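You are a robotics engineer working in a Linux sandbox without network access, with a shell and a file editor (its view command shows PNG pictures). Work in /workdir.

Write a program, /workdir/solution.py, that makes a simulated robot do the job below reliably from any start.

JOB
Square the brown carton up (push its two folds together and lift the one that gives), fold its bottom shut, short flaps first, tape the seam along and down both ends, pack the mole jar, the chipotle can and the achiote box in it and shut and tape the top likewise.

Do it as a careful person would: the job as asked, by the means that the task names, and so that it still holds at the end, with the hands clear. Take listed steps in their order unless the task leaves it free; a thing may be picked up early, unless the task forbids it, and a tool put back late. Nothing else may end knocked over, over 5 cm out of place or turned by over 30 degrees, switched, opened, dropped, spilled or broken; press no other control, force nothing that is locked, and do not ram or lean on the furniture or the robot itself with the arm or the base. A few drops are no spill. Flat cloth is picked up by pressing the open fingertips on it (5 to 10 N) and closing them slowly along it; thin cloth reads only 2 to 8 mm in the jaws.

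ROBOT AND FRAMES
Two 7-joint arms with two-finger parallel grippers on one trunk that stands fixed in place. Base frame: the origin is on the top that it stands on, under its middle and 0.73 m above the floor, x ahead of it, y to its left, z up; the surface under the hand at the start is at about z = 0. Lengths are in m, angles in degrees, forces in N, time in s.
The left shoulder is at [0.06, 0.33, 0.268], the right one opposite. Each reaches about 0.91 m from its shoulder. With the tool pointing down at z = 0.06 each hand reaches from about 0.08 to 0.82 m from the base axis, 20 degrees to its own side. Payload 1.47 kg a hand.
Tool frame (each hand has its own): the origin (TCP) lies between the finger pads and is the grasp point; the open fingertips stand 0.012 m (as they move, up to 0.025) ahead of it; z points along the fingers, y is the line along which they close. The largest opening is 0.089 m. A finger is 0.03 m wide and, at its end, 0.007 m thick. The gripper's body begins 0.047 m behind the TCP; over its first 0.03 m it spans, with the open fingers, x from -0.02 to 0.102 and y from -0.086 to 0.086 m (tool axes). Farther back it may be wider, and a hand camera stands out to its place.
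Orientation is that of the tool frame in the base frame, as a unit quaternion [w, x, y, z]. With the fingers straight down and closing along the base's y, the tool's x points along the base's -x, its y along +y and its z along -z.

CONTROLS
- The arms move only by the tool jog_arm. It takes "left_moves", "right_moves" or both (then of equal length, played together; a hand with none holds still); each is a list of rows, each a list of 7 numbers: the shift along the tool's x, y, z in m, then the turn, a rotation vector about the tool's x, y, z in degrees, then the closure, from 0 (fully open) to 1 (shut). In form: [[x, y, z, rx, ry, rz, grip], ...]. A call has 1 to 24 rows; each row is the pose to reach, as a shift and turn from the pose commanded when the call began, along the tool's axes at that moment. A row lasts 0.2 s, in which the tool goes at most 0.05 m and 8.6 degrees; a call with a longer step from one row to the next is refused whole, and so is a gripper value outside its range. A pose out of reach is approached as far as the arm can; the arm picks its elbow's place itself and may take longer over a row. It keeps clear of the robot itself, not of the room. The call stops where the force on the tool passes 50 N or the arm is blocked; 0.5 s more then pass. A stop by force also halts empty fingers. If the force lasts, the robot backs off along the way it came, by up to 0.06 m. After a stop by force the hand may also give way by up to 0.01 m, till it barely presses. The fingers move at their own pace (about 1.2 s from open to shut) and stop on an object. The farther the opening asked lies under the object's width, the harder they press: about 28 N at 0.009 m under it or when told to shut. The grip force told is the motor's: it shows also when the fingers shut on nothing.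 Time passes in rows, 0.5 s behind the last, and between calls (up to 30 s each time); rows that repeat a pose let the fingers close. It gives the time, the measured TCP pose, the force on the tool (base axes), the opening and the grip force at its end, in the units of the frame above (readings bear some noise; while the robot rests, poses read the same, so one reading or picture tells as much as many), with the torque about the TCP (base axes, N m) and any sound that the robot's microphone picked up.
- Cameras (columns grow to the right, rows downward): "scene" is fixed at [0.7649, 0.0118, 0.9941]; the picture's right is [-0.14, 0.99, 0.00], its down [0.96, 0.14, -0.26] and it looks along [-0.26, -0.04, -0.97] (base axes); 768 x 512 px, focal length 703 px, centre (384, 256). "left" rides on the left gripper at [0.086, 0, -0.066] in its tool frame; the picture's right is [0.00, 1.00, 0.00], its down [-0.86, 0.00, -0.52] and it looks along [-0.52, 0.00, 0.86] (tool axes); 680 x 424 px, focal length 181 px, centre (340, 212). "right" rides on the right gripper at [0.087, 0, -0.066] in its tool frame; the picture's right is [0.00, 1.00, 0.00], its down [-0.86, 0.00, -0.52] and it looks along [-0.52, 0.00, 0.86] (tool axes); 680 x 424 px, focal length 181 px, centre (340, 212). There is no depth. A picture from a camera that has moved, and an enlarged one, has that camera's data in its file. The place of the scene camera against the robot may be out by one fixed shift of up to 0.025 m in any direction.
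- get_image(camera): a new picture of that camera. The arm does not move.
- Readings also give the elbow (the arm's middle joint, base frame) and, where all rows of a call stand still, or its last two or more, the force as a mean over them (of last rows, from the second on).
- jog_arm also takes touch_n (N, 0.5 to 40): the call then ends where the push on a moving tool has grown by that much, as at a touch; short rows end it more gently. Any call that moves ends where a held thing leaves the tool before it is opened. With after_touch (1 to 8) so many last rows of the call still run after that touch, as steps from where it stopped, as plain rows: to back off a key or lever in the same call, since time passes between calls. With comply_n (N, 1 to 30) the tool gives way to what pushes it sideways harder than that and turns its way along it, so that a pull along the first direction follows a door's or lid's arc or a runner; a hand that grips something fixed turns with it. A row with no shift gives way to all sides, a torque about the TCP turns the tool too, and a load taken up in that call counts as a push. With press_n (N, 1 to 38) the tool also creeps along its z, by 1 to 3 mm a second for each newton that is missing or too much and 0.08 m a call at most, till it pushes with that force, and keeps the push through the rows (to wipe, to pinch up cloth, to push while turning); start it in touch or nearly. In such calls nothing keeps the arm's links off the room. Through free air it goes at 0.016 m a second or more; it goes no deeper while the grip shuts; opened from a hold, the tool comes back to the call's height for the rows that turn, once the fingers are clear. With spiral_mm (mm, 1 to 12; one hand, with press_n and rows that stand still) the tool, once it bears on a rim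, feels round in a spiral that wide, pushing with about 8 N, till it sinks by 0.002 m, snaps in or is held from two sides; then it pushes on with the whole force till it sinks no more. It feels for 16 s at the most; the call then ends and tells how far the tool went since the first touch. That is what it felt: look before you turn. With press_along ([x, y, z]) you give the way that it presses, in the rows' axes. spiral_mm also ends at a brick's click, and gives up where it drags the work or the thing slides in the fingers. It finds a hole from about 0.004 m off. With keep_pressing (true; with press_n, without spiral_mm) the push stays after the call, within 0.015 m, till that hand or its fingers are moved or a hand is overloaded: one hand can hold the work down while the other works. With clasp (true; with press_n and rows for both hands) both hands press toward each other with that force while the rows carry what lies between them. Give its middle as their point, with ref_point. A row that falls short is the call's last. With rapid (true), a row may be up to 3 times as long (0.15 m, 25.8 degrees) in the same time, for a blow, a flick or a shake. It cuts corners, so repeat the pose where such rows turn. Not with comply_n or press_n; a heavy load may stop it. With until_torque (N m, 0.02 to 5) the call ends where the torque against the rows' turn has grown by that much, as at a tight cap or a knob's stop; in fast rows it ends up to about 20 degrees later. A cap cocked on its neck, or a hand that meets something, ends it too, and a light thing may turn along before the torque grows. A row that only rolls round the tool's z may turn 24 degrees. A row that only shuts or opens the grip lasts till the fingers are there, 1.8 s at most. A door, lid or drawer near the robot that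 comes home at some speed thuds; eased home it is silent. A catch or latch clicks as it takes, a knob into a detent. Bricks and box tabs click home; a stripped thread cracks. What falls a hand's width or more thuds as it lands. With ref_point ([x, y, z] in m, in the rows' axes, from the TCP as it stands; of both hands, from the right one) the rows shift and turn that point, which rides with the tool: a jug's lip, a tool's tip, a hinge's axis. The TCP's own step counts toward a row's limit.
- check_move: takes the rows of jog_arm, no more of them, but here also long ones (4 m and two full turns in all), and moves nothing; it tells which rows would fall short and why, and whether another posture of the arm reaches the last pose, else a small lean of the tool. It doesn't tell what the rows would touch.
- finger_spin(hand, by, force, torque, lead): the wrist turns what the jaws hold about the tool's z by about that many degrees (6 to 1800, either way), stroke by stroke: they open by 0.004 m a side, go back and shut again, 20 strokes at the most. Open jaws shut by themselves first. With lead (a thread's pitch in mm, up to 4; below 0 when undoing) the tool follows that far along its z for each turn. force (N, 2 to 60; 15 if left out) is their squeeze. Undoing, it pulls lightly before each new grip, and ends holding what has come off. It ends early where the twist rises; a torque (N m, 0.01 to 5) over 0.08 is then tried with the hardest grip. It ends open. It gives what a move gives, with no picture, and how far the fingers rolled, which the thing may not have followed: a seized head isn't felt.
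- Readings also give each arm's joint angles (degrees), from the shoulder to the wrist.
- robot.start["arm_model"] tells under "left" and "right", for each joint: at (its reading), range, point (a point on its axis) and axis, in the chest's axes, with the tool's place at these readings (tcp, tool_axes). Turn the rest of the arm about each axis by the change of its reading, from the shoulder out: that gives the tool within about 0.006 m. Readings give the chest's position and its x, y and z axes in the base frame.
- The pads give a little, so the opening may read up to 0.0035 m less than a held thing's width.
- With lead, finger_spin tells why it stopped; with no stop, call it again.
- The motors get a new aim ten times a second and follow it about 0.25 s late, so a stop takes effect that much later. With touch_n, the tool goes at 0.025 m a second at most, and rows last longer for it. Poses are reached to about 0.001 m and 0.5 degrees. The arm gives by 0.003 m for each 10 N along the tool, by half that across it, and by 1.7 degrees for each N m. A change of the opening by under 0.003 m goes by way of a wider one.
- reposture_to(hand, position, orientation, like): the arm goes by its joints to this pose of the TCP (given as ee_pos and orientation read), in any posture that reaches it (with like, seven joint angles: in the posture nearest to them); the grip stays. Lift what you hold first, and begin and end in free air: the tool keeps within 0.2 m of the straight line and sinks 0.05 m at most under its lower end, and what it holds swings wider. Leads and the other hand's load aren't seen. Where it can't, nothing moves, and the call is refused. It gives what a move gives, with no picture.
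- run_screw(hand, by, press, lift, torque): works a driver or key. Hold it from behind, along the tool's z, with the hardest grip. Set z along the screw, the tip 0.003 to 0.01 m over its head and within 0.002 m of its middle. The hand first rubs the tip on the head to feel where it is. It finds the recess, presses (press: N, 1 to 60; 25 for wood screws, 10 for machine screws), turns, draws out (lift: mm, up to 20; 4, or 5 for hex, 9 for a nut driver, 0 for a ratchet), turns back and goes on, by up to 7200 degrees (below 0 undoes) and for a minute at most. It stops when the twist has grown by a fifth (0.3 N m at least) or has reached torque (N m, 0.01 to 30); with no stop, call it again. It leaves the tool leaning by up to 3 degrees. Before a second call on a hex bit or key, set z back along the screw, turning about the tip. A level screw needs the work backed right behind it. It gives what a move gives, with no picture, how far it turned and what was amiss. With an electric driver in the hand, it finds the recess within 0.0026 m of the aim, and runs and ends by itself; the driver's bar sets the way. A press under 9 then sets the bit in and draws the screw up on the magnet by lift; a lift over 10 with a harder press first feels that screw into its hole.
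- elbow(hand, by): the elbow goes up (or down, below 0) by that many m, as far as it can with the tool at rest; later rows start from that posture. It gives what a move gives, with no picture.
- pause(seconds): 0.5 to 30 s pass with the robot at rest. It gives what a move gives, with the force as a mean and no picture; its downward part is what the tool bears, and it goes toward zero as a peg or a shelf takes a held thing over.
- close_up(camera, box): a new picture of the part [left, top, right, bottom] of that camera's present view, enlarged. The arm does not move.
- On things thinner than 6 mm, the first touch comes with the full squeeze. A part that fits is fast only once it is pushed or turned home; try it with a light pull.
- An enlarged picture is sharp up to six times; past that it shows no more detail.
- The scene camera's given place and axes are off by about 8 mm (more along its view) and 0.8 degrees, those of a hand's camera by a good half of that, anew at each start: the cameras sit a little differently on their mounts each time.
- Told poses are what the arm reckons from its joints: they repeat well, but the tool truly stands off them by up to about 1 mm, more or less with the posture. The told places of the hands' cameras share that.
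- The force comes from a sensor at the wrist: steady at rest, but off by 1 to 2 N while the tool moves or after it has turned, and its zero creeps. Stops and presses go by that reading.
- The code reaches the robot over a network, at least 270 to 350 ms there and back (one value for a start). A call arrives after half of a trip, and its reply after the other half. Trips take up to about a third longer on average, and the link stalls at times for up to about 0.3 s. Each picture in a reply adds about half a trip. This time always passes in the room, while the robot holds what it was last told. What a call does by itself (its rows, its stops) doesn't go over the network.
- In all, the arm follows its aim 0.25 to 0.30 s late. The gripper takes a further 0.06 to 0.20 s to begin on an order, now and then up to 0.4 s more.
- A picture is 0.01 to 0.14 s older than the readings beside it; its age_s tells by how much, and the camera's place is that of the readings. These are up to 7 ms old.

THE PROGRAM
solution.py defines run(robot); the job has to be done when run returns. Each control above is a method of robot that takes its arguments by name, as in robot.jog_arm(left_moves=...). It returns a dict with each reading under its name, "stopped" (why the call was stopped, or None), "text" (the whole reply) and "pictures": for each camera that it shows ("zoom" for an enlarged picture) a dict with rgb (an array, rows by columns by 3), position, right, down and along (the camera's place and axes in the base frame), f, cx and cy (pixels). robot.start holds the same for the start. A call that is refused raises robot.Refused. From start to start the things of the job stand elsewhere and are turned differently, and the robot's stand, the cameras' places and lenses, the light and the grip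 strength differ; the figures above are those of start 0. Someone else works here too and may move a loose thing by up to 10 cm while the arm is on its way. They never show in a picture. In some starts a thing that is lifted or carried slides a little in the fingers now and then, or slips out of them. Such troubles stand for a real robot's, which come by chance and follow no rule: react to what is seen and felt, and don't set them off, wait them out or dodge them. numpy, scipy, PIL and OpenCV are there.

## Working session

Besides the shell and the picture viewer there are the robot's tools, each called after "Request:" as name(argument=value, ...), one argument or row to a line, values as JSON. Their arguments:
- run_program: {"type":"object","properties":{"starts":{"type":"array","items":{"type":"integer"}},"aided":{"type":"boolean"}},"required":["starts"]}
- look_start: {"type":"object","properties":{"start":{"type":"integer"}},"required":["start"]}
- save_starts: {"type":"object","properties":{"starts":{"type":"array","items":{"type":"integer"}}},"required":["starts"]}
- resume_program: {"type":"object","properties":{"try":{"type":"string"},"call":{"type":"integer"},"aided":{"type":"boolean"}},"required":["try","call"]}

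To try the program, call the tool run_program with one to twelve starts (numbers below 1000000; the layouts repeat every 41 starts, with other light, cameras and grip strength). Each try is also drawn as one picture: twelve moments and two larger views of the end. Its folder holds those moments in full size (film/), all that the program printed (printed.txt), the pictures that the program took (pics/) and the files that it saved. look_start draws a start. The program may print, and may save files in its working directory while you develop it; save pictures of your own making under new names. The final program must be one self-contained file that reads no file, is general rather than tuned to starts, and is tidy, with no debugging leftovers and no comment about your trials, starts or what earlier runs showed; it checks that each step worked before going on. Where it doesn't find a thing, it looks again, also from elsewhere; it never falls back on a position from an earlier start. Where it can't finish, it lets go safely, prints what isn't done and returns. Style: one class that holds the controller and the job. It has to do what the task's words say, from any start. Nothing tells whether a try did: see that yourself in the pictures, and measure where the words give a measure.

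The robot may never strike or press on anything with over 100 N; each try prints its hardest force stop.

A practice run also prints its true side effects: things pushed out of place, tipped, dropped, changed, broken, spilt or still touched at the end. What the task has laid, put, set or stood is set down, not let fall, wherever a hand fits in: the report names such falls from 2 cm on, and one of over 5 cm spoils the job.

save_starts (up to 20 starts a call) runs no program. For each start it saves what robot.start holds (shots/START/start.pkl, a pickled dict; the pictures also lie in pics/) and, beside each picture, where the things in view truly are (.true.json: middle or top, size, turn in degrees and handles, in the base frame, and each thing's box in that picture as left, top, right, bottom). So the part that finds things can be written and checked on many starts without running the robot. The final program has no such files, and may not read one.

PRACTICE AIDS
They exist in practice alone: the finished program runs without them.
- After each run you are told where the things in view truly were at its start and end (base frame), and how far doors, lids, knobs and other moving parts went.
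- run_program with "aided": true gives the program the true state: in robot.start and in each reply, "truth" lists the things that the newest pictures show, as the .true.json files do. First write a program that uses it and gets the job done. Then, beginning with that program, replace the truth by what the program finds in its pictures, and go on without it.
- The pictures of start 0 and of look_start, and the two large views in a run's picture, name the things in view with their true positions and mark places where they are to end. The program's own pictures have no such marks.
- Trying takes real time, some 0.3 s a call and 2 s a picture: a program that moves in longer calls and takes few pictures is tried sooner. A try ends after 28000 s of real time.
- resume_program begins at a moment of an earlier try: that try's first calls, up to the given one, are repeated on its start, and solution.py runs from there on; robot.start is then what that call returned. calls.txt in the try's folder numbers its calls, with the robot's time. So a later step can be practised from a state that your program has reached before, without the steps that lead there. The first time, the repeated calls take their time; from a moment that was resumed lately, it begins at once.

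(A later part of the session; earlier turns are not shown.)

```bash
cd /workdir && cat src/d_find.py
```

```text
    # ------------------------------------------------------------- finding

    def views(self, pictures):
        balls = [np.concatenate(part) for part in zip(*(self.standing(h) for h in HANDS))]
        return [View(picture, self.cameras[name], *balls) for name, picture in pictures.items()]

    def look(self, cameras=("scene", "left", "right")):
        return self.views({name: self.robot.get_image(camera=name)["pictures"][name] for name in cameras})

    def size(self):
        return np.ptp(SHAPES[self.form][0][0].reshape(-1, 3), axis=0)

    def outline(self, name):
        """Prisms that hold a thing."""
        if name == "tape gun":
            return [slab(0.14, 0.03, 0, 0.048), slab(0.106, 0.12, 0, 0.058, HUB - 0.007 * Y), slab(0.08, 0.07, 0, 0.056, (0.21, -0.012, 0))]
        if name == "leaflet":
            return [slab(0.01, 0.42, 0, 0.3) @ LEAFLET_LEAN.T]
        if name in GOODS:
            return [slab(*GOODS[name][:2], 0, GOODS[name][2] + CARD)]
        if name == "carton" and self.upright and self.form == "tall":
            return [*SLEEVE.clip(None, (1, 1, TALL)), slab(LONG, SHORT, 0, 0.072)]
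        length, width, height = (0.3, 0.15, 0.014) if name == "tray" else self.size()
        return [slab(length, width, 0, height)]

    def note(self, name, pose):
        """Records where a thing is, also as an obstacle."""
        self.pose[name], self.things[name] = np.array(pose, float), []
        for prism in self.outline(name):
            corners = placed(prism, pose)
            R = frame(placed(prism[1, 0], pose[:3]) - placed(prism[0, 0], pose[:3]), corners[0, 0] - corners[0, 1])
            self.things[name].append(block(corners.mean((0, 1)), R, np.ptp(corners.reshape(-1, 3) @ R, axis=0)))

    def hide(self, views, name):
        for view in views:
            for prism in self.outline(name):
                view.hide(placed(prism * (1.03, 1.03, 1), self.pose[name]))

    def spy(self, views, name, *ranges):
        """Looks for a thing in the views and records it. Tells whether it is there."""
        shape = SHAPES[self.form if name == "carton" else name]
        pose = search(views, shape, *ranges)
        mark = quality(views, shape, pose)
        self.report(name, pose, mark)  # DEV
        if mark < LEAST_QUALITY.get(name, 0.15):
            return False
        self.note(name, pose)
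        return True

    def spy_near(self, views, name, reach):
        pose = self.pose[name]
        if name == "carton":
            slant = [(-30, 90, 15)] if self.form == "lying tube" else []
            return self.spy(views, name, *around(pose, reach, 0.04, 24 if reach < 0.2 else 84, 12), *slant)
        if name == "tape gun":
            hub = search(views, [(drum(0.037, 0.053, 0.055), "red", 1)], *around(placed(HUB, pose), reach + 0.05, 0.025))
            return self.spy(views, name, *around((*hub[:2], pose[2]), 0.14, 0.02, 180, 10))
        return self.spy(views, name, *around(pose, reach, 0.02, 60 * (name == "achiote box"), 60))

    def find(self, name, cameras=("scene", "left", "right")):
        """Looks for a thing near its last place and, if it is not there, all round from above."""
        for reach in (0.12, 0.4):
            views = self.look(cameras)
            for other in self.pose if name != "carton" else ():
                if other == "carton" or reach > 0.2 and other not in (name, "tray"):
                    self.hide(views, other)
            if self.spy_near(views, name, reach):
                return views
            if reach < 0.2:
                self.stand_back()
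                cameras = self.cameras
        raise Trouble(f"the {name} is not to be seen as it should be")

    def stand_back(self):
        """Takes the free hands up to where their cameras overlook the table."""
        x = max(0.5, self.pose["leaflet"][0] + 0.15) if "leaflet" in self.pose else 0.55
        height = 0.24 if self.form == "flat" else 0.33
        free = [h for h in HANDS if not len(self.load[h]) and not (self.holding_down and h == "left")]
        if free:
            self.reach([{h: (vec(x, -0.08 + 0.24 * SIDE[h], height), frame(-UP, X), 0.0) for h in free}])

    def fence(self):
        """Keeps the arms from what may stand beside and behind the things on the table."""
        sides = [middle[1] + s * np.abs(R[1]) @ half for name, blocks in self.things.items()
                 if name in ("tape gun", "tray") for middle, R, half in blocks for s in (-1, 1)]
        right, left = min([-0.6] + [y - 0.09 for y in sides]), max([0.46] + [y + 0.02 for y in sides])
        self.things["table"] = [block((0.4, 0, -0.05), np.eye(3), (2, 2, 0.1))]
        self.things["room"] = [block((0.3, right - 0.1, 0.5), np.eye(3), (2, 0.2, 2)),
                               block((0.3, left + 0.5, 0.07), np.eye(3), (1.4, 1, 0.2)),
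                               block((0.3, left + 0.56, 0.1), np.eye(3), (1.4, 1, 0.28)),
                               block((0, 0, 0.5), np.eye(3), (0.08, 0.08, 1)),
                               block((-0.3, 0, 0.5), np.eye(3), (0.2, 3, 2))]

    def spy_flat(self, views):
        """Finds the flat carton and learns from it how each camera shows colours."""
        for view in views:
            table = view.sample(mesh((0.3, 0.7, 0.02), (-0.55, 0.4, 0.02), 0))
            if np.isfinite(table).any():
                view.camera.brown[:2] += np.nanpercentile(table, 40, 0)[:2] + (0.19, 0.24)
        if not self.spy(views, "carton", (0.3, 0.8, 0.03), (-0.4, 0.4, 0.03), (6, 180, 12)):
            return False
        for view in views:
            card = view.sample(placed(mesh((-0.17, 0.17, 0.02), (-0.1, 0.1, 0.02), 0.01), self.pose["carton"]))
            if np.isfinite(card).mean() > 0.2:
                view.camera.brown += np.nanmedian(card, 0)
        return True

    def survey(self):
        """Finds everything on the table, from two sides, and calibrates the cameras on the flat carton."""
        board = (0.2, 0.55, 0.03), (-0.3, 0.3, 0.033), (-48, 49, 12)
        pictures = {name: self.robot.get_image(camera=name)["pictures"][name] for name in self.cameras} \
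            if self.things else self.robot.start["pictures"]
        first, views = self.views(pictures), self.views(pictures)
        if self.spy_flat(views):
            self.hide(views, "carton")
        self.spy(views, "leaflet", *board)
        self.fence()
        self.stand_back()
        views = self.look()
        if not self.spy_flat(views):
            raise Trouble("the flat carton is not to be seen")
        pose = calibrate(views + [v for v in first if v.camera.trust == 1], self.pose["carton"])
        # The slot between the upper flaps lies toward the fold that stays on the table.
        slots = [np.nansum([np.nanmean(np.min(view.sample(placed(mesh((s - 0.012, s + 0.0121, 0.002), (-0.095, 0.1, 0.19), 0.012), pose))
                                              .reshape(2, -1, 3)[..., 2], 1)) for view in views])
                 for s in ((SHORT - LONG) / 2, (LONG - SHORT) / 2)]
        self.note("carton", pose + (0, 0, 180 * (slots[1] < slots[0] - 0.3)))
        self.report("carton", self.pose["carton"], slots[0] - slots[1])  # DEV
        self.table_end = pose[0] + 0.04  # the carton's middle may stand this far out
        self.hide(views, "carton")
        for name in ("leaflet", "tape gun", "achiote box", "mole jar", "chipotle can"):
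            self.pose.setdefault(name, vec(0.45, 0, 180))
            if not (self.spy(views, name, *board) if name == "leaflet" else self.spy_near(views, name, 0.56)):
                raise Trouble(f"the {name} is not to be seen")
            self.hide(views, name)
        self.spy(views, "tray", *around(np.median([self.pose[name] for name in GOODS], 0), 0.04, 0.008, 88, 4))
        self.fence()

    def approach(self, name, way, options=(None,), cameras=("scene", "left", "right")):
        """Brings the hands to the start of way(pose, option) and looks again. Gives the steps and the option that suits."""
        for _ in range(4):
            was = self.pose[name]
            option = self.choose(partial(way, was), options(was) if callable(options) else options,
                                 (name, "table", "tray" * (name in GOODS)))[0]
            self.reach(way(was, option))
            start = dict(self.aim)
            self.find(name, cameras)
            steps = way(self.pose[name], option)
            if all(steps_between(start[h], steps[0][h], 0.03, 12) == 1 and self.aim[h] is start[h] for h in steps[0]):
                self.move(steps[:1])
                return steps, option
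        raise Trouble(f"the {name} does not stay in its place")

    def off_leaflet(self, pose, margin=0.015):
        """The carton's pose, moved out as far as it takes to keep its foot off the leaflet."""
        foot, out, _ = axes_of(self.pose["leaflet"])
        short = margin - ((placed(slab(*self.size()[:2], 0, 0), pose) - foot) @ out).min()
        return pose + max(short, 0) * out

    def best_place(self, headings, *needs):
        """A pose for the carton in which the hands have room for each (way, options) that is needed."""
        now, places = self.pose["carton"], []
        rim = slab(*self.size()[:2], 0.005, 0)[0]
        rim = np.concatenate([np.linspace(a, b, 9) for a, b in zip(rim, np.roll(rim, 1, 0))])
        for (rank, turn), y, margin in product(enumerate(headings), np.arange(-0.21, 0.1, 0.03), (0.015, 0.04, 0.075, 0.11)):
            pose = self.off_leaflet(vec(0.43 + margin, y, now[2] + wrap(turn - now[2], 180)), margin)
            crowded = sum(max(room - gap_to_blocks(placed(rim, pose), 0, self.things.get(name, [])), 0)
                          for name, room in (("tape gun", 0.09), ("tray", 0.04), *((name, 0.1) for name in GOODS)))
            far = max(norm(pose[:2] - arm.points[0, :2]) for arm in self.arm.values())
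            places.append((abs(far - 0.58) + 0.2 * abs(pose[1]) + 0.012 * rank + 3 * crowded + 3 * max(pose[0] - self.table_end, 0), pose))
        places = [pose for _, pose in sorted(places, key=lambda p: p[0])]
        stay = self.form != "lying tube" and min(abs(wrap(turn - now[2], 180)) for turn in headings) < 6
        best, choice = -np.inf, None
        for pose in [now] * stay + places[:8] + places[8:60:3]:
            self.note("carton", pose)
            mark = np.inf
            for way, options in needs:
                if mark > best:
                    mark = min(mark, self.choose(partial(way, pose), options, best=best)[1])
            if mark > best:
                best, choice = mark, pose
            if best > ROOMY - 0.1:
                break
        self.note("carton", now)
        if best < 0.4: print("place", round(best, 2), choice)  # DEV
        return choice
```

```bash
cd /workdir && cat src/e_job.py
```

```text
    # ------------------------------------------------------------ squaring

    def fold_step(self, pose, angle, gap=0.0, rise=0.0, sink=0.0):
        """Both hands at the two folds of a carton that lies on a long wall with this pose and stands open by this angle.

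        Each has an edge of a fingertip in the groove of its fold, or stands a gap off it."""
        middle, along, _ = axes_of(pose)
        lifter = "left" if along[1] > 0 else "right"
        lean = np.interp(angle, (60, 88), (7, 26))
        low = middle - (LONG / 2 + gap + CARD * sin(angle)) * along + (0.03 * sin(lean) + rise) * UP
        high = middle + (LONG / 2 + SHORT * cos(angle) + gap) * along + (CARD + SHORT * sin(angle) + rise - sink) * UP
        half, tip = fingertip(0.75)
        R = frame(-UP * cos(22) - along * sin(22), np.cross(along, UP) * SIDE[lifter])
        return {lifter: (high - R @ vec(0, -SIDE[lifter] * half, tip), R, 0.75), OTHER[lifter]: poke(low, -along, lean, edge=-0.015)}

    @staticmethod
    def lower_wall(pose):
        """The pose of the wall on which a flat or half-open carton lies, and how far it stands open."""
        angle = 90 - pose[3] if len(pose) > 3 else 2.0
        return vec(*placed(-SHORT / 2 * cos(angle) * X, pose[:3])[:2], pose[2]), angle

    def make_room(self):
        """Slides the flat carton aside if the fingers have no room at its folds."""
        rim = slab(LONG + SHORT, 2 * TUBE, 0.008, 0)[0]
        rim = np.concatenate([np.linspace(a, b, 20) for a, b in zip(rim, np.roll(rim, 1, 0))])

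        def room(pose):
            step = self.fold_step(*self.lower_wall(pose), gap=0.012)
            return min(gap_to_blocks(placed(rim, pose), 0, self.blocks(("carton", "table"))),
                       *(self.hand_gap(h, [step[h]], ("carton", "table")) for h in HANDS))

        def way(pose, goal):
            touch = [poke(placed(vec(-0.02, 0, 0.014), p), axes_of(p)[2], 0, 0.0) for p in (pose, goal)]
            return [{"right": w} for w in (moved(touch[0], 0.14 * UP), moved(touch[0], 0.008 * UP), touch[1])]

        now = self.pose["carton"]
        print("room", room(now))  # DEV
        if room(now) > 0.004:
            return
        changes = [vec(x, y, turn) for x in (-0.04, -0.02, 0, 0.02) for y in np.arange(-0.075, 0.08, 0.015) for turn in range(-16, 17, 8)]
        goal = now + max(changes, key=lambda c: min(room(now + c), 0.014) - 0.08 * norm(c * (1, 1, 0.004)))
        print("drag", goal - now, room(goal))  # DEV
        steps = self.approach("carton", way, [goal])[0]
        self.move(steps[1:2])
        self.press("right", -UP, 7, self.force("right"), 0.0005, 0.02)
        self.go("right", moved(steps[2]["right"], (self.aim["right"][0] - steps[2]["right"][0]) * UP), step=0.008, turn=2)
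        self.shift("right", 0.08 * UP)
        self.note("carton", goal)

    def raising(self, pose, end):
        """Steps that come down at the folds and open the carton till it lies square with the pose end."""
        wall, start = self.lower_wall(pose)
        steps = [self.fold_step(wall, start, 0.012, 0.13), self.fold_step(wall, start, 0.012, 0.002)]
        for share in np.linspace(0.05, 1, 14):
            angle = start + (88 - start) * share
            steps.append(self.fold_step(wall + (end - wall) * share ** 2, angle, np.interp(angle, (8, 45, 88), (-0.014, -0.004, 0.0))))
        return steps

    def raise_walls(self, overbend, push):
        """Pushes the two folds together, lifts the one that gives, and bends it past square so that it stays."""
        form, self.form = self.form, "lying tube"
        end = self.best_place((95, 105, 85, 115, 75), *self.clasp_needs(partial(self.tipping, *self.tips()[0])))
        self.form = form
        self.note("carton", self.pose["carton"])
        steps = self.approach("carton", self.raising, [end])[0]
        wall, start = self.lower_wall(self.pose["carton"])
        lifter, stay = steps[0]
        self.move([self.fold_step(wall, start, 0.012, 0.025)])
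        if not self.move(steps[1:2], step=0.005, touch_n=5):
            raise Trouble("the fingers came down on something")
        rest = self.force(lifter)
        self.move([self.fold_step(wall, start, -0.007)], step=0.004)
        if start < 10:
            if (self.force(lifter) - rest) @ axes_of(wall)[1] < 3:
                raise Trouble("the fingers have missed the folds")
            self.move([self.fold_step(wall, 7, -0.014), self.fold_step(wall, 7, -push)], step=0.003)
            self.show("pushed")  # DEV
        self.form = "lying tube"
        self.note("carton", (*end, 0))
        if not (self.move(steps[3:9], step=0.012, touch_n=12) and self.move(steps[9:], step=0.012)):
            self.move([self.fold_step(wall, start, -0.007), steps[1]], step=0.012)
            raise Trouble("the fold does not give")
        wall = end
        self.show("up")  # DEV

        def bent(angle):
            return self.fold_step(wall, angle, (CARD - 0.005 * cos(angle)) / sin(angle), sink=np.interp(angle, (90, 125), (0.009, 0.006)))[lifter]

        self.go(lifter, bent(90), step=0.002)
        self.show("press")  # DEV
        self.shift(stay, 0.1 * UP - 0.08 * axes_of(wall)[1])
        self.shift(stay, 0.14 * UP - 0.04 * axes_of(wall)[1])
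        self.go(lifter, *map(bent, np.linspace(90, overbend, 8)), step=0.012)
        self.call("pause", seconds=10)
        self.show("bent")  # DEV
        self.go(lifter, *map(bent, np.linspace(overbend, 90, 8)), step=0.012)
        self.show("back")  # DEV
        self.shift(lifter, 0.05 * UP + 0.02 * axes_of(wall)[1], step=0.01)

    def square(self):
        if self.form == "flat":
            self.make_room()
        for overbend in (145, 150, 155):
            self.raise_walls(overbend, 0.02)
            self.find("carton")
            if abs(self.pose["carton"][3]) < 9:
                return
        raise Trouble("the carton does not stay square")

    # ------------------------------------------------- turning with two hands

    @staticmethod
    def clasp_way(course, hand, pose, style):
        """One hand's steps to come down beside the carton, clasp it, take it along a course and let go.

        course(pose) gives its track of (middle, heading, roll), the half of its length and the tool's least lean."""
        track, half, lean = course(pose)

        def step(point, turn, roll, gap, rise=0.0):
            along = rot(UP, turn) @ X
            return {hand: poke(point + SIDE[hand] * (half + gap) * along + rise * UP, SIDE[hand] * along,
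                               lean + style[1], 0.5, rot(along, -roll - style[0]), -0.015)}

        return ([step(*track[0], 0.03, 0.05), step(*track[0], 0.016)] + [step(*w, -0.008) for w in track]
                + [step(*track[-1], 0.02), step(*track[-1], 0.035, 0.05)])

    def clasp_needs(self, course):
        return [(partial(self.clasp_way, course, hand), STYLES) for hand in HANDS]

    def carry(self, course, form, goal):
        """Clasps the carton between both hands and takes it along a course, at whose end it has this form and pose."""
        def way(pose, styles):
            return [{**left, **right} for left, right in zip(*(self.clasp_way(course, h, pose, s) for h, s in zip(HANDS, styles)))]

        def options(pose):
            return [[self.choose(partial(one, pose), styles)[0] for one, styles in self.clasp_needs(course)]]

        steps, option = self.approach("carton", way, options)
        if not self.move(steps[1:2], step=0.01, touch_n=4):
            raise Trouble("the fingers came down on something")
        rest = self.force("left") - self.force("right")
        self.move(steps[2:3], step=0.005)
        held = norm(self.force("left") - self.force("right") - rest) > 6
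        print("clasp", option, self.force("left"), self.force("right"))  # DEV
        if not held:
            self.move(steps[1::-1])
            raise Trouble("the hands have missed the carton")
        del self.things["carton"]
        done = self.move(steps[3:-3], step=0.02, turn=5) and self.move(steps[-3:-2], step=0.002)
        self.form = form
        self.note("carton", goal)
        self.show("carried")  # DEV
        self.move(steps[-2:-1], step=0.008)
        self.move(steps[-1:])
        if not done:
            raise Trouble("the carton was stopped on its way")

    def tips(self):
        """The three quarter turns: which way round, the carton's half depth and height before, and where it is clasped."""
        return ((np.sign(sin(self.pose["carton"][2])), TUBE, FLANK, (0, 0.006)),
                (-1, FLANK, TALL / 2, (0, 0.035)), (-1, TALL / 2, FLANK, (-0.024, 0)))

    @staticmethod
    def tipping(way_round, depth, height, hold, pose):
        """The course of a quarter turn about the carton's length: its far side goes up if way_round is 1, down if it is -1.

        hold is where the hands clasp its ends: away from the robot and up, from their middle."""
        (middle, along, across), track = axes_of(pose, left=True), []
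        for share, rise in ((0, 0), *((s, 0.008) for s in np.linspace(0, 1, 10)), (1, 0.001)):
            angle = 90 * share * way_round
            point = middle + (height * cos(angle) + depth * abs(sin(angle)) + rise) * UP
            track.append((point + rot(along, -angle) @ (hold[0] * across + hold[1] * UP), heading(along), angle - 45 * way_round))
        return track, END, 29 + abs(sum(pose[3:]))

    def tip_over(self, number, form):
        if number:
            self.set_for((95, 105, 85, 115, 75), *(need for tip in self.tips()[number:] for need in self.clasp_needs(partial(self.tipping, *tip))))
        self.upright = number == 2
        self.carry(partial(self.tipping, *self.tips()[number]), form, self.pose["carton"][:3])

    def swivel(self, goal):
        """Turns and shifts the carton on the table to this pose, in as many holds as it takes."""
        height, lean = {"tube": (0.15, 28), "low": (0.075, 16), "lying": (0.14, 16)}.get(self.form, (0.075, 28) if self.upright else (0.155, 16))
        for _ in range(6):
            now = self.pose["carton"][2]
            sense = np.sign(goal[2] - now)
            skew = 90 + wrap(now - 90 + np.clip(goal[2] - now, -16, 16) / 2, 90) - np.clip(goal[2] - now, -16, 16) / 2 - now
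            last = abs(goal[2] + skew - 90) < 50
            end = self.off_leaflet(vec(*goal[:2], goal[2] if last else 90 + 45 * sense - skew))

            def course(pose):
                track = [(self.off_leaflet(pose + (end - pose) * share, 0.012) if share else pose, rise)
                         for share, rise in ((0, 0), *((s, 0.005) for s in np.linspace(0, 1, 9)), (1, 0))]
                return [(vec(*p[:2], height + rise), p[2] + skew, 0) for p, rise in track], self.size()[int(abs(wrap(skew, 180)) > 45)] / 2, lean

            self.carry(course, self.form, end)
            if last:
                return
        raise Trouble("the carton does not turn")

    def set_for(self, headings, *needs, more=0):
        """Moves the carton, if need be, to where the hands have room for what is needed."""
        goal = self.best_place(headings, *needs) + (0, 0, more)
        if (goal != self.pose["carton"]).any():
            self.swivel(goal)

    # ------------------------------------------------------------- folding

    def deck(self):
        """The height of the side that is being shut."""
        return LOW if self.upright else TALL

    def short_flap_way(self, start, end, radius, pose, roll):
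        middle, along, across = axes_of(pose, left=True)

        def step(angle, off=0.0, rise=0.0):
            edge, lean = 0.015 if angle > 75 else -0.015, np.interp(angle, (0, 65), (2, 15))
            out = END - CARD / 2 - (radius - edge) * sin(angle) + (CARD / 2 + off) * cos(angle)
            up = self.deck() - 0.006 + (radius - edge) * cos(angle) + (CARD / 2 + off) * sin(angle) + rise
            point = middle + sin(roll) * (0.1 * across + 0.006 * UP) + up * UP
            return {h: poke(point + SIDE[h] * out * along, SIDE[h] * along, lean, 1.0, rot(along, -roll), edge) for h in HANDS}

        return [step(start, 0.022, 0.05), step(start, 0.018), *map(step, np.linspace(start, end, 11)), step(110), step(90), step(80, 0, 0.1)]

    def bend_short_flaps(self, start, end, radius, seconds):
        """Takes both short flaps from one angle to another with the fingertips, holds them there and lets go."""
        steps = self.approach("carton", partial(self.short_flap_way, start, end, radius), (0, 12, 24))[0]
        if not self.move(steps[1:2], step=0.01, touch_n=6):
            raise Trouble("the fingers came down on something")
        bent = self.move(steps[2:-3], step=0.006, touch_n=14)
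        if bent:
            self.call("pause", seconds=seconds)
        self.show("shorts")  # DEV
        self.move(steps[-3:], step=0.015)
        self.show("shorts")  # DEV
        self.form = "low trough" if self.upright else "tall trough"
        if not bent:
            raise Trouble("something is in the way of a short flap")

    def fold_short_flaps(self):
        """Folds the short flaps in, then creases them so far that they spring back to level."""
        if "trough" not in self.form:
            self.bend_short_flaps(0, 115, 0.062, 1)
        self.bend_short_flaps(65, 150, 0.076, 15)

    def hold_pose(self, pose, rise=0.0, opened=1.0):
        """The left hand with a finger on each long flap or, before it has opened, with both on the far one."""
        middle, along, across = axes_of(pose, left=True)
        point = middle + 0.05 * along + 0.03 * (1 - opened) * across + (self.deck() + rise) * UP
        return poke(point, along, 42, 1 - 0.7 * opened, edge=0.015)

    def long_flap_way(self, pose, _=None):
        middle, along, across = axes_of(pose, left=True)

        def step(angle, off=0.0, rise=0.0):
            off += CARD / 2 + 0.007 * cos(angle)
            radius = np.interp(angle, (30, 90), (0.064, 0.057))
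            out, up = FLANK - CARD / 2 - radius * sin(angle) + off * cos(angle), radius * cos(angle) + off * sin(angle) + rise
            return {h: poke(middle + s * along + SIDE[h] * out * across + (self.deck() - CARD / 2 + up) * UP, SIDE[h] * along, 42, edge=0.015)
                    for h, s in zip(HANDS, (0.05, -0.004))}

        return [step(0, 0.03, 0.05), step(0, 0.022)] + [step(a, -0.004 * sin(a)) for a in range(0, 91, 10)]

    def fold_long_flaps(self):
        """Bends both long flaps in and leaves the left hand holding them down."""
        steps = self.approach("carton", self.long_flap_way)[0]
        pose = self.pose["carton"]
        if not self.move(steps[1:2], step=0.01, touch_n=4):
            raise Trouble("the fingers came down on something")
        if not self.move(steps[2:], step=0.008, touch_n=18):
            self.show("jam")  # DEV
            self.move(steps[1::-1])
            self.bend_short_flaps(65, 155, 0.076, 30)
            raise Trouble("the long flaps catch on the short ones")
        self.show("longs")  # DEV
        self.form = "low" if self.upright else "tall"
        self.note("carton", pose)
        along = axes_of(pose, left=True)[1]
        for opened in (0.25, 0.5, 0.75, 1):
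            place, R, grip = self.hold_pose(pose, 0.003 * opened - 0.001, opened)
            self.go("left", (place, rot(along, 5) @ R, grip))
        self.go("left", self.hold_pose(pose, -0.007), step=0.002, turn=2)
        self.holding_down = True
        self.shift("right", 0.02 * UP, step=0.005)
        self.shift("right", 0.04 * UP - 0.03 * along)
        self.face_the_end()
        self.show("held")  # DEV

    def hold_down(self):
        self.approach("carton", lambda pose, _: [{"left": self.hold_pose(pose, rise)} for rise in (0.08, 0)])
        if self.go("left", self.hold_pose(self.pose["carton"], -0.01), step=0.01, touch_n=5):
            raise Trouble("the left hand has missed the carton")
        self.go("left", self.hold_pose(self.pose["carton"], -0.007), step=0.003)
        self.holding_down = True

    def let_go(self):
        along = axes_of(self.pose["carton"], left=True)[1]
        self.holding_down = False
        self.go("left", moved(self.aim["left"], 0.025 * UP), moved(self.aim["left"], 0.08 * UP + 0.1 * along + 0.05 * X + 0.05 * Y))

    # -------------------------------------------------------------- taping

    @staticmethod
    def gun_grasp(pose, rise=0.0, grip=0.35):
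        return placed(vec(GUN_GRIP, 0, 0.037 + rise), pose), frame(-UP, -axes_of(pose)[1]), grip

    def take_gun(self):
        def way(pose, _=None):
            return [{"right": self.gun_grasp(pose, rise)} for rise in (0.1, 0)]

        self.approach("tape gun", way, cameras=("scene", "right"))
        rest = self.force("right")
        if not self.move(way(self.pose["tape gun"]), step=0.01, touch_n=4):
            raise Trouble("the fingers came down on the tape gun")
        self.grip("right", 1.0)
        if abs(self.width("right") - 0.021) > 0.005:
            raise Trouble("the fingers have missed the tape gun's handle")
        self.load["right"] = GUN_BALLS
        del self.things["tape gun"]
        self.shift("right", 0.08 * UP, step=0.012)
        print("gun", self.width("right"), self.force("right") - rest, self.reply["right_torque"])  # DEV
        if (rest - self.force("right"))[2] < 2.5:
            raise Trouble("the tape gun has not come up")

    def put_gun_back(self):
        pose = self.pose["tape gun"]
        self.reach([{"right": self.gun_grasp(pose, rise, 1.0)} for rise in (0.08, 0)])
        self.go("right", self.gun_grasp(pose, 0.025, 1.0), step=0.02)
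        self.go("right", self.gun_grasp(pose, 0, 1.0), step=0.004, touch_n=8)
        self.load["right"] = NOTHING
        self.grip("right", 0.35)
        self.shift("right", 0.1 * UP)
        self.note("tape gun", pose)

    def roller_at(self, along_seam, height, pose=None):
        """The right hand with the gun upright and its roller at this place over the carton's middle line."""
        middle, along, across = axes_of(self.pose["carton"] if pose is None else pose, left=True)
        R = rot(across, 8) @ frame(across, UP)
        return middle + along_seam * along + (self.deck() + height) * UP - R @ ROLLER, R, 1.0

    def strip_way(self, pose, _=None):
        wall = -END - ROLLER_RADIUS
        track = (wall - 0.03, 0.04), (wall - 0.008, -0.046 if self.upright else -0.052), (wall, 0.02), (0.035, 0.012), (0.06, 0.13)
        return [{"right": self.roller_at(*w, pose)} for w in track]

    def lay_strip(self):
        """Rolls tape up the carton's right end and along the seam to past its middle, and draws the gun off."""
        along, wall, steps = axes_of(self.pose["carton"], left=True)[1], -END - ROLLER_RADIUS, self.strip_way(self.pose["carton"])
        self.reach(steps)
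        self.move(steps[1:2], step=0.015)
        rest, self.sounds = self.force("right"), []
        for rise in (0, 0.018, 0.018):
            if rise:
                self.shift("right", rise * UP, step=0.004)
            self.press("right", along, 4.5, rest, 0.002, 0.04)
            print("wall", self.force("right") - rest, self.force("left"), self.width("right"), self.sounds)  # DEV
        self.go("right", self.roller_at(wall - 0.006, -0.008), self.roller_at(wall, 0.022), self.roller_at(0.018 - END, 0.02), step=0.008)
        self.press("right", -UP, 7, rest, 0.0006, 0.025)
        print("top", self.force("right") - rest, self.sounds, self.aim["right"][0] - self.roller_at(0.018 - END, 0.012)[0])  # DEV
        self.shift("right", 0.04 * along, step=0.005)
        print("top", self.force("right") - rest, self.sounds)  # DEV
        self.let_go()
        for _ in range(2):
            self.press("right", -UP, 7, rest, 0.0006, 0.01)
            self.shift("right", 0.05 * along, step=0.005)
            print("top", self.force("right") - rest, self.sounds)  # DEV
        self.go("right", self.roller_at(0.035, 0.03), steps[-1]["right"], step=0.015)
        print("off", self.sounds)  # DEV

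    def face_the_end(self):
        """Takes the right hand to where its camera sees the carton's right end and its seam."""
        def way(roll):
            middle, along, _ = axes_of(self.pose["carton"], left=True)
            return [{"right": poke(middle - (END + 0.03) * along + (self.deck() + 0.05) * UP, -along, 12, 0.0, rot(along, -roll))}]

        self.reach(way(self.choose(way, ROLLS, ("carton",))))

    def check_strip(self):
        """Looks whether the tape's colour shows all along the strip, on both sides of the seam."""
        self.face_the_end()
        views = self.find("carton")
        middle, along, across = axes_of(self.pose["carton"], left=True)
        wall = [middle - END * along + (self.deck() - down) * UP for down in (0.05, 0.032, 0.012)]
        top = [middle + s * along + self.deck() * UP for s in np.arange(-0.112, 0.015, 0.02)]
        points, shows = np.array(wall + top)[:, None, None] + vec((-0.012, -0.042), (0.012, 0.042))[..., None] * across, 0
        for view in views:
            tones = np.mean([view.sample(points + d * across) for d in (-0.003, 0, 0.003)], 0)
            contrast = np.nan_to_num(np.abs(tones[:, :, 0] - tones[:, :, 1])[..., :2].sum(-1))
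            contrast[:len(wall)] *= (view.place - middle) @ along < -END - 0.03
            shows = np.maximum(shows, contrast)
        print("tape", np.int32(100 * shows.min(1)))  # DEV
        if shows.min() < 0.09:
            raise Trouble("the tape has not stuck all along")

    def tape_half(self):
        if self.holding_down:
            self.find("carton")
        else:
            self.hold_down()
        self.take_gun()
        self.lay_strip()
        self.put_gun_back()
        self.check_strip()

    def face_the_gun(self):
        self.set_for((115, 106, 123, 97), (self.strip_way, [None]), (self.long_flap_way, [None]),
                     (partial(self.short_flap_way, 0, 150, 0.07), (0, 12, 24)))

    def turn_round(self):
        self.set_for((115, 106, 123, 97), (self.strip_way, [None]), more=-180)
```

```bash
cd /workdir && cat src/f_pack.py build.py go.sh dev/harness.py dev/dry.py
```

```text
    # ------------------------------------------------------------- packing

    @staticmethod
    def goods_grasp(name, point, out, closed, lean=None):
        """The left hand at a thing that stands at a point, with its camera toward out."""
        height, offset, usual = GRASPS[name]
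        lean = usual if lean is None else lean
        grip = 1.0 if closed is True else 1 - (GOODS[name][1] + closed) / OPENING
        return point + offset * out + height * UP, frame(-UP * cos(lean) - out * sin(lean), out), grip

    def berth(self, name, pose):
        """Where a thing is to stand, and the side for the hand's camera.

        The three stand in a row across the middle, where the short flaps pass them when they are creased."""
        middle, along, across = axes_of(pose, left=True)
        side = {"mole jar": 1, "chipotle can": -1}.get(name)
        return (middle + 0.054 * side * across, -side * across) if side else (middle + 0.004 * along, -along)

    def pick(self, name):
        def way(pose, turn):
            out = rot(UP, turn + pose[2] * (name == "achiote box")) @ X
            return [{"left": self.goods_grasp(name, vec(*pose[:2], rise), out, 0.024)} for rise in (0.085, 0)]

        toward = heading(self.berth(name, self.pose["carton"])[1])
        turns = (0, 180) if name == "achiote box" else sorted(range(0, 360, 20), key=lambda t: abs(wrap(t - toward)))
        steps, turn = self.approach(name, way, turns, ("scene", "left"))
        rest = self.force("left")
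        if not self.move(steps, step=0.01, touch_n=4):
            raise Trouble(f"the fingers came down on something beside the {name}")
        self.grip("left", 1.0)
        if abs(self.width("left") - GOODS[name][1] + 0.001) > 0.005:
            raise Trouble(f"the fingers have missed the {name}")
        place, axes, _ = self.aim["left"]
        self.load["left"] = np.array([[*axes.T @ (vec(*self.pose[name][:2], GOODS[name][2] / 2) - place), norm(GOODS[name]) / 2 - 0.008]])
        del self.things[name]
        self.shift("left", 0.1 * UP, step=0.015)
        print("pick", turn, self.width("left"), self.force("left") - rest)  # DEV

    def stow_way(self, name, pose, _=None, closed=True):
        point, out = self.berth(name, pose)
        lean = GRASPS[name][2]
        if lean:
            track = (0.205, 0.018, 15 * (name == "mole jar")), (0.125, 0.014, 2), (0.085, 0.014, 2), (0.068, 0.003, lean), (0.012, 0.002, lean)
        else:
            track = (0.205, -0.008, 0), (0.012, -0.008, 0)
        return [{"left": self.goods_grasp(name, point + off * out + rise * UP, out, closed, tilt)} for rise, off, tilt in (*track, (0.007, 0, lean))]

    def stow(self, name):
        way = partial(self.stow_way, name)
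        self.approach("carton", way)
        pose = self.pose["carton"]
        if not self.move(way(pose), step=0.008, turn=3, touch_n=4):
            self.show("blocked")  # DEV
            raise Trouble(f"the {name} does not go in")
        self.show("low")  # DEV
        if self.shift("left", -0.016 * UP, step=0.0015, touch_n=4):
            raise Trouble(f"the {name} does not reach the bottom")
        print("set", self.aim["left"][0] - way(pose)[-1]["left"][0], self.force("left"))  # DEV
        steps = way(pose, None, 0.009)[-2::-1]
        self.load["left"] = NOTHING
        self.grip("left", steps[0]["left"][2])
        self.move(steps, step=0.015, turn=4)
        self.go("left", moved(self.aim["left"], 0.02 * UP, 0.0))

    def check_packed(self, name):
        views = self.find("carton")[1:2]
        point, out = self.berth(name, self.pose["carton"])
        pose = search(views, SHAPES[name][-1:], *around((*point[:2], heading(out)), 0.06, 0.015))
        self.report(name, pose, quality(views, SHAPES[name][-1:], pose)); print("berth", pose[:2] - point[:2])  # DEV
        if quality(views, SHAPES[name][-1:], pose) < 0.3 or norm(pose[:2] - point[:2]) > 0.015:
            print("MISPLACED")
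        del self.pose[name]

    def pack(self, name):
        self.set_for((105, 95, 115, 85, 125, 75), *((partial(self.stow_way, other), [None]) for other in GOODS if other in self.pose))
        self.pick(name)
        self.stow(name)
        self.check_packed(name)

    # ------------------------------------------------------------- the job

    def steps(self):
        def shut(side):
            return [(f"set the carton straight to shut its {side}", self.face_the_gun),
                    (f"fold the short {side} flaps", self.fold_short_flaps), (f"fold the long {side} flaps", self.fold_long_flaps),
                    (f"tape the first half of the {side} seam", self.tape_half), ("turn the carton round", self.turn_round),
                    (f"tape the second half of the {side} seam", self.tape_half)]

        return [("find the things", self.survey), ("square the carton", self.square), ("stand it bottom up", partial(self.tip_over, 0, "tube")),
                *shut("bottom"), ("lay it on its side", partial(self.tip_over, 1, "lying")), ("stand it upright", partial(self.tip_over, 2, "tall")),
                *((f"pack the {name}", partial(self.pack, name)) for name in GOODS), *shut("top")]
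"""build.py [exp.py]: dev solution = src/*.py + dev harness + experiment; 'final' strips DEV lines."""
import glob,sys,re
src=''.join(open(f).read() for f in sorted(glob.glob('/workdir/src/*.py')))
if sys.argv[1]=='final':
    src=''.join(l for l in src.splitlines(True) if '# DEV' not in l)
else:
    src+=open('/workdir/dev/harness.py').read()+open(sys.argv[1]).read()
open('/workdir/solution.py','w').write(src)
compile(src,'solution.py','exec')
#!/bin/bash
# go.sh first last [run]   -> dev solution playing these steps (from the run's state)
cd /workdir; if [ -z "$3" ]; then S=None; else S="('$3',$1)"; fi
printf "def run(robot):\n    Dev(robot,$S).play($1,$2)\n" > exp.py; python3 build.py exp.py


import sys, pickle, os, time, traceback
sys.path.insert(0, '/workdir/dev'); sys.path.insert(0, '/workdir')
from lib import Log, proj, V, lookat, readlog
np.set_printoptions(precision=3, suppress=True, linewidth=160)
class Dev(Packer):
    """Packer with logging, state snapshots (for resume) and truth helpers."""
    def __init__(s, robot, state=None):
        r = Log(robot); r.start = dict(robot.start); s.aided = 'truth' in r.start
        if 'left_ee_pos' not in r.start: r.start = dict(r.pause(seconds=0.5))
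        r.start.setdefault('arm_model', pickle.load(open('/workdir/shots/0/start.pkl', 'rb'))['arm_model'])
        Packer.__init__(s, r); s.T = {}
        if state:
            d = pickle.load(open('/workdir/runs/%s/state_%s.pkl' % state, 'rb')); r.n += d.pop('n'); d.pop('aided'); s.__dict__.update(d)
    def mark(s, name, text=''):
        d = {k: v for k, v in s.__dict__.items() if k not in ('robot', 'reply', 'arm')}; d['n'] = s.robot.n; d['_reply'] = {k: v for k, v in s.reply.items() if k != 'pictures'}
        pickle.dump(d, open('state_%s.pkl' % name, 'wb')); print('==', name, text, 'call', s.robot.n, 't=%.0f' % s.reply['time'])
    def look(s, cameras=("scene", "left", "right")):
        R = {c: s.robot.get_image(camera=c) for c in cameras}
        s.T = {t['name'].replace('brown carton ', ''): t for r in R.values() for t in r.get('truth', [])}
        pickle.dump((s.cameras, s.pose, s.form, [np.concatenate(p) for p in zip(*(s.standing(h) for h in HANDS))], list(cameras), s.T, {c: R[c]['pictures'][c] for c in R}), open('look_%d.pkl' % s.robot.n, 'wb'))
        return s.views({c: R[c]['pictures'][c] for c in R})
    def report(s, name, pose, mark):
        T = s.T; t = None
        if name == 'carton':
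            for a, b, k in (('right wall', 'left wall', 0), ('back wall', 'front wall', 90)):
                if a in T and b in T: t = V(*np.add(T[a]['centre'], T[b]['centre'])[:2] / 2, heading(np.subtract(T[a]['centre'], T[b]['centre'])) + k)
            if t is None and 'inside' in T:
                i = T['inside']
                if s.form == 'flat': t = V(*(i['top'] + rot(UP, i['yaw'] - 90) @ V(-.045, .085, 0))[:2], i['yaw'])
                elif 'lying' not in s.form: t = V(*i['top'][:2], i['yaw'])
        elif name == 'tape gun' and 'red tape gun' in T: g = T['red tape gun']; t = V(*(g['centre'] + rot(UP, g['yaw']) @ V(-.092, -.017, 0))[:2], g['yaw'])
        elif name in T: t = V(*T[name]['centre'][:2], T[name]['yaw'] if 'box' in name else pose[2])
        print(' see', name.split()[-1], '%.3f %.3f %.0f' % tuple(pose[:3]), *np.round(pose[3:]), 'q%.2f' % mark, '' if t is None else 'err %.0f %.0f %.1f' % (*(1e3 * (pose[:2] - t[:2])), wrap(pose[2] - t[2], 180)))
    def show(s, tag=''):
        T = {t['name'].replace('brown carton ', ''): t for t in s.robot.get_image(camera='scene').get('truth', [])} if s.aided else {}
        w = [t['now'] if 'back' not in n else round(180 - t['now'], 1) for n, t in T.items() if 'wall' in n]
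        print(' ', tag, *w[:1], ' '.join('%s%s=%.0f' % (n[0].upper(), n.split()[1][0], t['now']) for n, t in sorted(T.items()) if 'flap' in n and abs(t['now']) > 1.5), 'F', s.force('left').round(1), s.force('right').round(1))
    def peek(s, cam, P, half):
        c = s.robot.get_image(camera=cam)['pictures'][cam]
        u = proj(c, P); r = half * c['f'] / ((np.array(P) - c['position']) @ c['along'])
        box = [max(0, int(u[0] - 1.6 * r)), max(0, int(u[1] - r)), min(int(2 * c['cx']), int(u[0] + 1.6 * r)), min(int(2 * c['cy']), int(u[1] + r))]
        try: return s.robot.close_up(camera=cam, box=box)
        except s.robot.Refused as e: print('peek', box, e)
    def play(s, first=0, last=99):
        for k, (text, f) in list(enumerate(s.steps()))[first:last + 1]:
            s.mark(k, text)
            try: f()
            except Trouble as e: print('TROUBLE', e, [x.name for x in traceback.extract_tb(e.__traceback__)][1:]); s.mark('trouble'); return
        s.mark(k + 1)
"""Dry run of all steps in the kinematic mock: python3 dev/dry.py START [first last]; sensor checks are ignored."""
import os; os.environ['OMP_NUM_THREADS']=os.environ['OPENBLAS_NUM_THREADS']='1'
import sys,glob,re,time,os,pickle,traceback,numpy as np
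sys.path.insert(0,'/workdir/dev'); sys.path.insert(0,'/workdir')
from mock import Mock
np.set_printoptions(precision=3, suppress=True, linewidth=160)
def load():
    src=''
    for f in sorted(glob.glob('/workdir/src/*.py')):
        s=open(f).read()
        if os.path.basename(f)[0]>='e':
            s=s.replace('raise Trouble(','(')
            s=''.join(l for l in s.splitlines(True) if '# DEV' not in l or 'DRY' in l)
        src+=s
    ns={}; f='/tmp/dry_src_%d.py'%(os.getpid()%50); open(f,'w').write(src); exec(compile(src,f,'exec'),ns); return ns
def true(ns,s):
    import tab
    vec,rot,UP=ns['vec'],ns['rot'],ns['UP']; T=tab.truth(s); o={}
    i=T['brown carton inside']; o['carton']=vec(*(i['top']+rot(UP,i['yaw']-90)@vec(-.045,.085,0))[:2],i['yaw'])
    t=T['carton leaflet']; o['leaflet']=vec(*(t['centre']+rot(UP,t['yaw']-90)@vec(.096,0,0))[:2],t['yaw']-90)
    if 'red tape gun' in T: g=T['red tape gun']; o['tape gun']=vec(*(g['centre']+rot(UP,g['yaw'])@vec(-.092,-.017,0))[:2],g['yaw'])
    if 'aluminum tray' in T: g=T['aluminum tray']; o['tray']=vec(*g['centre'][:2],g['yaw']+90)
    for n in ns['GOODS']:
        if n in T: o[n]=vec(*T[n]['centre'][:2],T[n]['yaw'])
    o.setdefault('tape gun',vec(.5,-.47,180))
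    j,c,b=ns['GOODS']; o.setdefault(c,o.get('tray',vec(.4,.3,0)))
    if j not in o: o[j]=2*o[c]-o[b]
    if b not in o: o[b]=vec(*(2*o[c]-o[j])[:2],o['tray'][2]+90)
    return o
def make(start):
    ns=load()
    class Dry(ns['Packer']):
        def report(s,*a): pass
        def show(s,*a): pass
        def survey(s):
            if os.environ.get('SEE'): return ns['Packer'].survey(s)
            for n,p in true(ns,start).items(): s.note(n,p)
            s.fence(); s.table_end=s.pose['carton'][0]+.04; s.stand_back()
        def find(s,name,cameras=None): return []
        def press(s,*a,**k): return True
        def check_strip(s,*a,**k): return True
        def check_packed(s,name): del s.pose[name]
    d=Dry(Mock(ns,start)); return ns,d
def one(a):
    import io,contextlib
    start,last=a; ns,d=make(start); T=time.process_time(); out=''
    for k,(text,f) in enumerate(d.steps()[:last+1]):
        buf=io.StringIO(); bad=False
        with contextlib.redirect_stdout(buf):
            try: f()
            except ns['Trouble'] as e: print('TROUBLE',e,[x.name for x in traceback.extract_tb(e.__traceback__)][1:]); bad=True
        if buf.getvalue(): out+='\n   [%d] '%k+buf.getvalue().strip().replace('\n','; ')
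        if k==3: spot=d.pose['carton'][:2]; out+=' spot %s'%spot
        if bad: break
    return re.sub(r'(?<=\d)\.(?=[ \]])','',re.sub(r'(?<=\S) +',' ','%d: cpu %.0f'%(start,time.process_time()-T)+out))
if __name__=='__main__':
    from multiprocessing import Pool
    last=int(sys.argv[2]) if len(sys.argv)>2 else 99
    starts=range(41) if sys.argv[1]=='all' else [int(a) for a in sys.argv[1].split(',')]
    for o in Pool(2).imap(one,[(s,last) for s in starts]): print(o,flush=True)
```

```bash
cd /workdir && sed -i 's/\[now\] \* stay/[now] * int(stay)/' src/d_find.py && time python3 dev/dry.py 27,18,0,23
```

```text
multiprocessing.pool.RemoteTraceback: 
"""
Traceback (most recent call last):
  File "/workdir/dev/dry.py", line 50, in one
    try: f()
         ~^^
  File "/tmp/dry_src_49.py", line 1205, in fold_long_flaps
    self.face_the_end()
    ~~~~~~~~~~~~~~~~~^^
  File "/tmp/dry_src_49.py", line 1288, in face_the_end
    self.reach(way(self.choose(way, ROLLS, ("carton",))))
               ~~~^^^^^^^^^^^^^^^^^^^^^^^^^^^^^^^^^^^^^^
  File "/tmp/dry_src_49.py", line 1286, in way
    return [{"right": poke(middle - (END + 0.03) * along + (self.deck() + 0.05) * UP, -along, 12, 0.0, rot(along, -roll))}]
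                                                                                                                  ^^^^^
TypeError: bad operand type for unary -: 'tuple'
"""

The above exception was the direct cause of the following exception:

Traceback (most recent call last):
  File "/workdir/dev/dry.py", line 60, in <module>
    for o in Pool(2).imap(one,[(s,last) for s in starts]): print(o,flush=True)
             ~~~~~~~~~~~~^^^^^^^^^^^^^^^^^^^^^^^^^^^^^^^^
TypeError: bad operand type for unary -: 'tuple'

real	0m3.500s
user	0m6.334s
sys	0m0.104s
```

```bash
cd /workdir && cat dev/mock.py && ls runs | tail -12 && ls runs/038_start27
```

```text
"""Kinematic stand-in for the robot (no contacts). python3 dev/mock.py START [run call]"""
import sys,pickle,runpy,os,numpy as np
sys.path.insert(0,'/workdir/dev'); sys.path.insert(0,'/workdir')
from scipy.spatial.transform import Rotation as Rot
import lib
class Mock:
    class Refused(Exception): pass
    def __init__(s,ns,start,reply=None):
        s.start=pickle.load(open(f'/workdir/shots/{start}/start.pkl','rb')); s.ns=ns
        if reply: s.start.update({k:v for k,v in reply.items() if k!='truth'})
        H=('left','right'); s.arm={h:ns['Arm'](s.start['arm_model'][h],np.array([0,0,.268])) for h in H}
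        s.q={h:np.array([s.start[h+'_joint angles']]) for h in H}; s.g={h:0 for h in H}; s.t=0
        s.cmd={h:[x[0] for x in s.arm[h].pose(s.q[h])] for h in H}; s.start.update(s.rep())
    def rep(s,stopped=None):
        o=dict(stopped=stopped,text='',time=s.t,pictures=s.start['pictures'])
        for h in s.q:
            p,R=s.arm[h].pose(s.q[h]); o[h+'_ee_pos']=p[0].tolist(); o[h+'_orientation']=np.roll(Rot.from_matrix(R[0]).as_quat(),1).tolist()
            o[h+'_joint angles']=s.q[h][0].tolist(); o[h+'_wrist_force']=[0,0,0.]; o[h+'_torque']=[0,0,0.]; o[h+'_gripper_width']=.0888*(1-s.g[h]); o[h+'_gripper_force']=0
        return o
    def jog_arm(s,**k):
        for h in s.q:
            p0,R0=s.cmd[h]
            for r in k.get(h+'_moves',[]):
                p=p0+R0@r[:3]; R=R0@Rot.from_rotvec(r[3:6],degrees=True).as_matrix()
                s.q[h]=s.arm[h].solve(s.q[h],p,R,6)[0]; s.cmd[h]=p,R; s.g[h]=r[6]
        s.t+=1; return s.rep()
    def reposture_to(s,hand,position,orientation,like):
        s.q[hand]=np.array([like]); s.cmd[hand]=[x[0] for x in s.arm[hand].pose(s.q[hand])]; return s.rep()
    def pause(s,**k): return s.rep()
    get_image=close_up=pause
if __name__=='__main__':
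    os.makedirs('/tmp/mock',exist_ok=True); os.chdir('/tmp/mock')
    ns=runpy.run_path('/workdir/solution.py'); rep=None
    if len(sys.argv)>2: rep=pickle.load(open('/workdir/runs/%s/state_%s.pkl'%tuple(sys.argv[2:4]),'rb'))['_reply']
    ns['run'](Mock(ns,int(sys.argv[1]),rep))
027_start27
028_start27
029_start27
030_start27
031_start27
032_start27
033_start27
034_start27
035_start27
036_start27
037_start27
038_start27
calls.txt
film
film.png
log.pkl
look_405.pkl
look_420.pkl
look_424.pkl
look_460.pkl
look_466.pkl
look_481.pkl
look_496.pkl
look_506.pkl
pics
printed.txt
solution.py
state_16.pkl
state_17.pkl
state_18.pkl
state_19.pkl
```

```bash
cd /workdir && sed -i 's/self.reach(way(self.choose(way, ROLLS, ("carton",))))/self.reach(way(self.choose(way, ROLLS, ("carton",))[0]))/' src/e_job.py && time python3 dev/dry.py 27,18,0,23
```

```text
27: cpu 17 spot [0.538 0 ]
18: cpu 4
   [0] route [-86 10 43 94 -7 79 138] [ 6 0 15 115 0 65 21] [0.049 0.085] 123 200; TROUBLE there is no free way for the left arm ['survey', 'stand_back', 'reach', 'route']
0: cpu 24 spot [ 0.513 -0.104]
   [10] right leaflet gap -0.003 ball 3 slack 20 haste 18 [ 9 73 -37 50 63 145 108]; TROUBLE the right arm would hit something ['tip_over', 'carry', 'move', 'guard']
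23: cpu 20 spot [ 0.616 -0.013]
real	0m37.512s
user	1m5.521s
sys	0m0.192s
```

```bash
cd /workdir && (python3 dev/dry.py all > /tmp/dry.txt 2>&1 &) ; ls shots/18 shots/18/pics; python3 - <<'E'
import pickle,sys
sys.path.insert(0,'dev'); sys.path.insert(0,'.')
s=pickle.load(open('shots/18/start.pkl','rb'))
for k in s:
    if k not in('pictures','arm_model','text'): print(k,s[k])
import tab
for n,t in tab.truth(18).items(): print(n,t.get('centre'),t.get('yaw'))
E
```

```text
shots/18:
pics
start.pkl

shots/18/pics:
000_left.json
000_left.png
000_left.true.json
000_right.json
000_right.png
000_right.true.json
000_scene.json
000_scene.png
000_scene.true.json
stopped None
time 0.0
left_ee_pos [0.4121, 0.7074, 0.3132]
left_orientation [0.001, 0.0, 1.0, 0.001]
left_wrist_force [0.0, 0.0, 0.0]
left_torque [0.0, 0.0, 0.0]
left_gripper_width 0.0887
left_gripper_force 0.0
left_joint angles [-86.3, 9.6, 43.3, 94.2, -6.7, 78.8, 137.9]
left_elbow [0.1011, 0.4141, 0.5509]
right_ee_pos [0.3709, -0.1269, 0.3377]
right_orientation [0.0, -0.001, 1.0, -0.001]
right_wrist_force [0.0, 0.0, 0.0]
right_torque [0.0, 0.0, 0.0]
right_gripper_width 0.0887
right_gripper_force 0.0
right_joint angles [61.2, -22.9, -22.5, 119.5, -8.7, 82.0, -138.5]
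right_elbow [0.044, -0.4001, 0.5568]
chest position [-0.0, -0.0, 0.268]
chest axes [[1.0, 0.0004, 0.0], [-0.0004, 1.0, 0.0], [0.0, 0.0, 1.0]]
mole jar [0.622, 0.324, 0.038] -62.0
brown carton inside None 123.0
chipotle can [0.532, 0.294, 0.027] -80.0
achiote box [0.441, 0.264, 0.019] -68.0
dial [0.41, 0.61, 0.218] None
kitchen timer [0.41, 0.61, 0.187] 80.0
white plate [0.385, 0.85, 0.18] 90.0
kitchen scale tare button [0.232, 0.681, 0.189] None
kitchen scale [0.15, 0.62, 0.179] 94.0
carton leaflet [0.214, 0.013, 0.133] 85.0
brown carton back top flap [0.421, -0.033, 0.012] None
left drawer [0.58, 0.795, 0.024] None
brown carton right top flap [0.405, -0.001, 0.005] None
brown carton front top flap [0.512, -0.176, 0.002] None
brown carton left top flap [0.535, -0.204, 0.009] None
brown carton back wall [0.5, 0.018, 0.012] None
```

```bash
cd /workdir && cat > /tmp/t.py <<'E'
import sys; sys.path.insert(0,'/workdir/dev')
import dry,numpy as np
ns,d=dry.make(18)
for n,p in dry.true(ns,18).items(): d.note(n,p)
d.fence()
a=d.joints('left'); b=np.array([6,0,15,115,0,65,21.])
q=np.linspace(a,b,12); c,r=d.body('left',q,0); own=len(ns['ARM_BALLS'])
G=ns['gap_to_blocks'];B=ns['gap_to_balls']
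print(d.arm['left'].pose(q)[0])
for n,bl in d.things.items(): print(n,G(c,r,bl))
print(B(c[:, own - 3:], r[own - 3:], c[:, :7], r[:7])); print(B(c[:, own + 1:], r[own + 1:], c[:, 7:12], r[7:12]) + 0.01)
E
python3 /tmp/t.py
```

```text
[[0.412 0.707 0.313]
 [0.45  0.664 0.305]
 [0.481 0.617 0.297]
 [0.507 0.568 0.289]
 [0.526 0.517 0.282]
 [0.54  0.464 0.275]
 [0.547 0.411 0.268]
 [0.549 0.358 0.262]
 [0.545 0.306 0.256]
 [0.535 0.256 0.251]
 [0.52  0.207 0.245]
 [0.5   0.161 0.24 ]]
carton [0.363 0.356 0.349 0.344 0.341 0.34  0.324 0.281 0.25  0.231 0.225 0.22 ]
leaflet [0.052 0.041 0.033 0.027 0.025 0.027 0.032 0.04  0.05  0.062 0.075 0.087]
mole jar [0.422 0.381 0.34  0.302 0.264 0.22  0.19  0.177 0.173 0.183 0.189 0.201]
chipotle can [0.356 0.357 0.347 0.311 0.279 0.25  0.22  0.202 0.194 0.189 0.184 0.185]
achiote box [0.29  0.291 0.293 0.297 0.297 0.271 0.249 0.231 0.219 0.21  0.201 0.196]
tape gun [0.726 0.714 0.702 0.692 0.683 0.675 0.669 0.665 0.663 0.663 0.616 0.564]
table [0.21 0.21 0.21 0.21 0.21 0.21 0.21 0.21 0.21 0.21 0.21 0.21]
room [0.061 0.053 0.044 0.037 0.029 0.044 0.083 0.103 0.108 0.108 0.108 0.108]
[0.3   0.3   0.3   0.3   0.3   0.3   0.3   0.3   0.3   0.3   0.299 0.299]
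[0.179 0.178 0.179 0.179 0.18  0.181 0.182 0.184 0.186 0.189 0.191 0.194]
```

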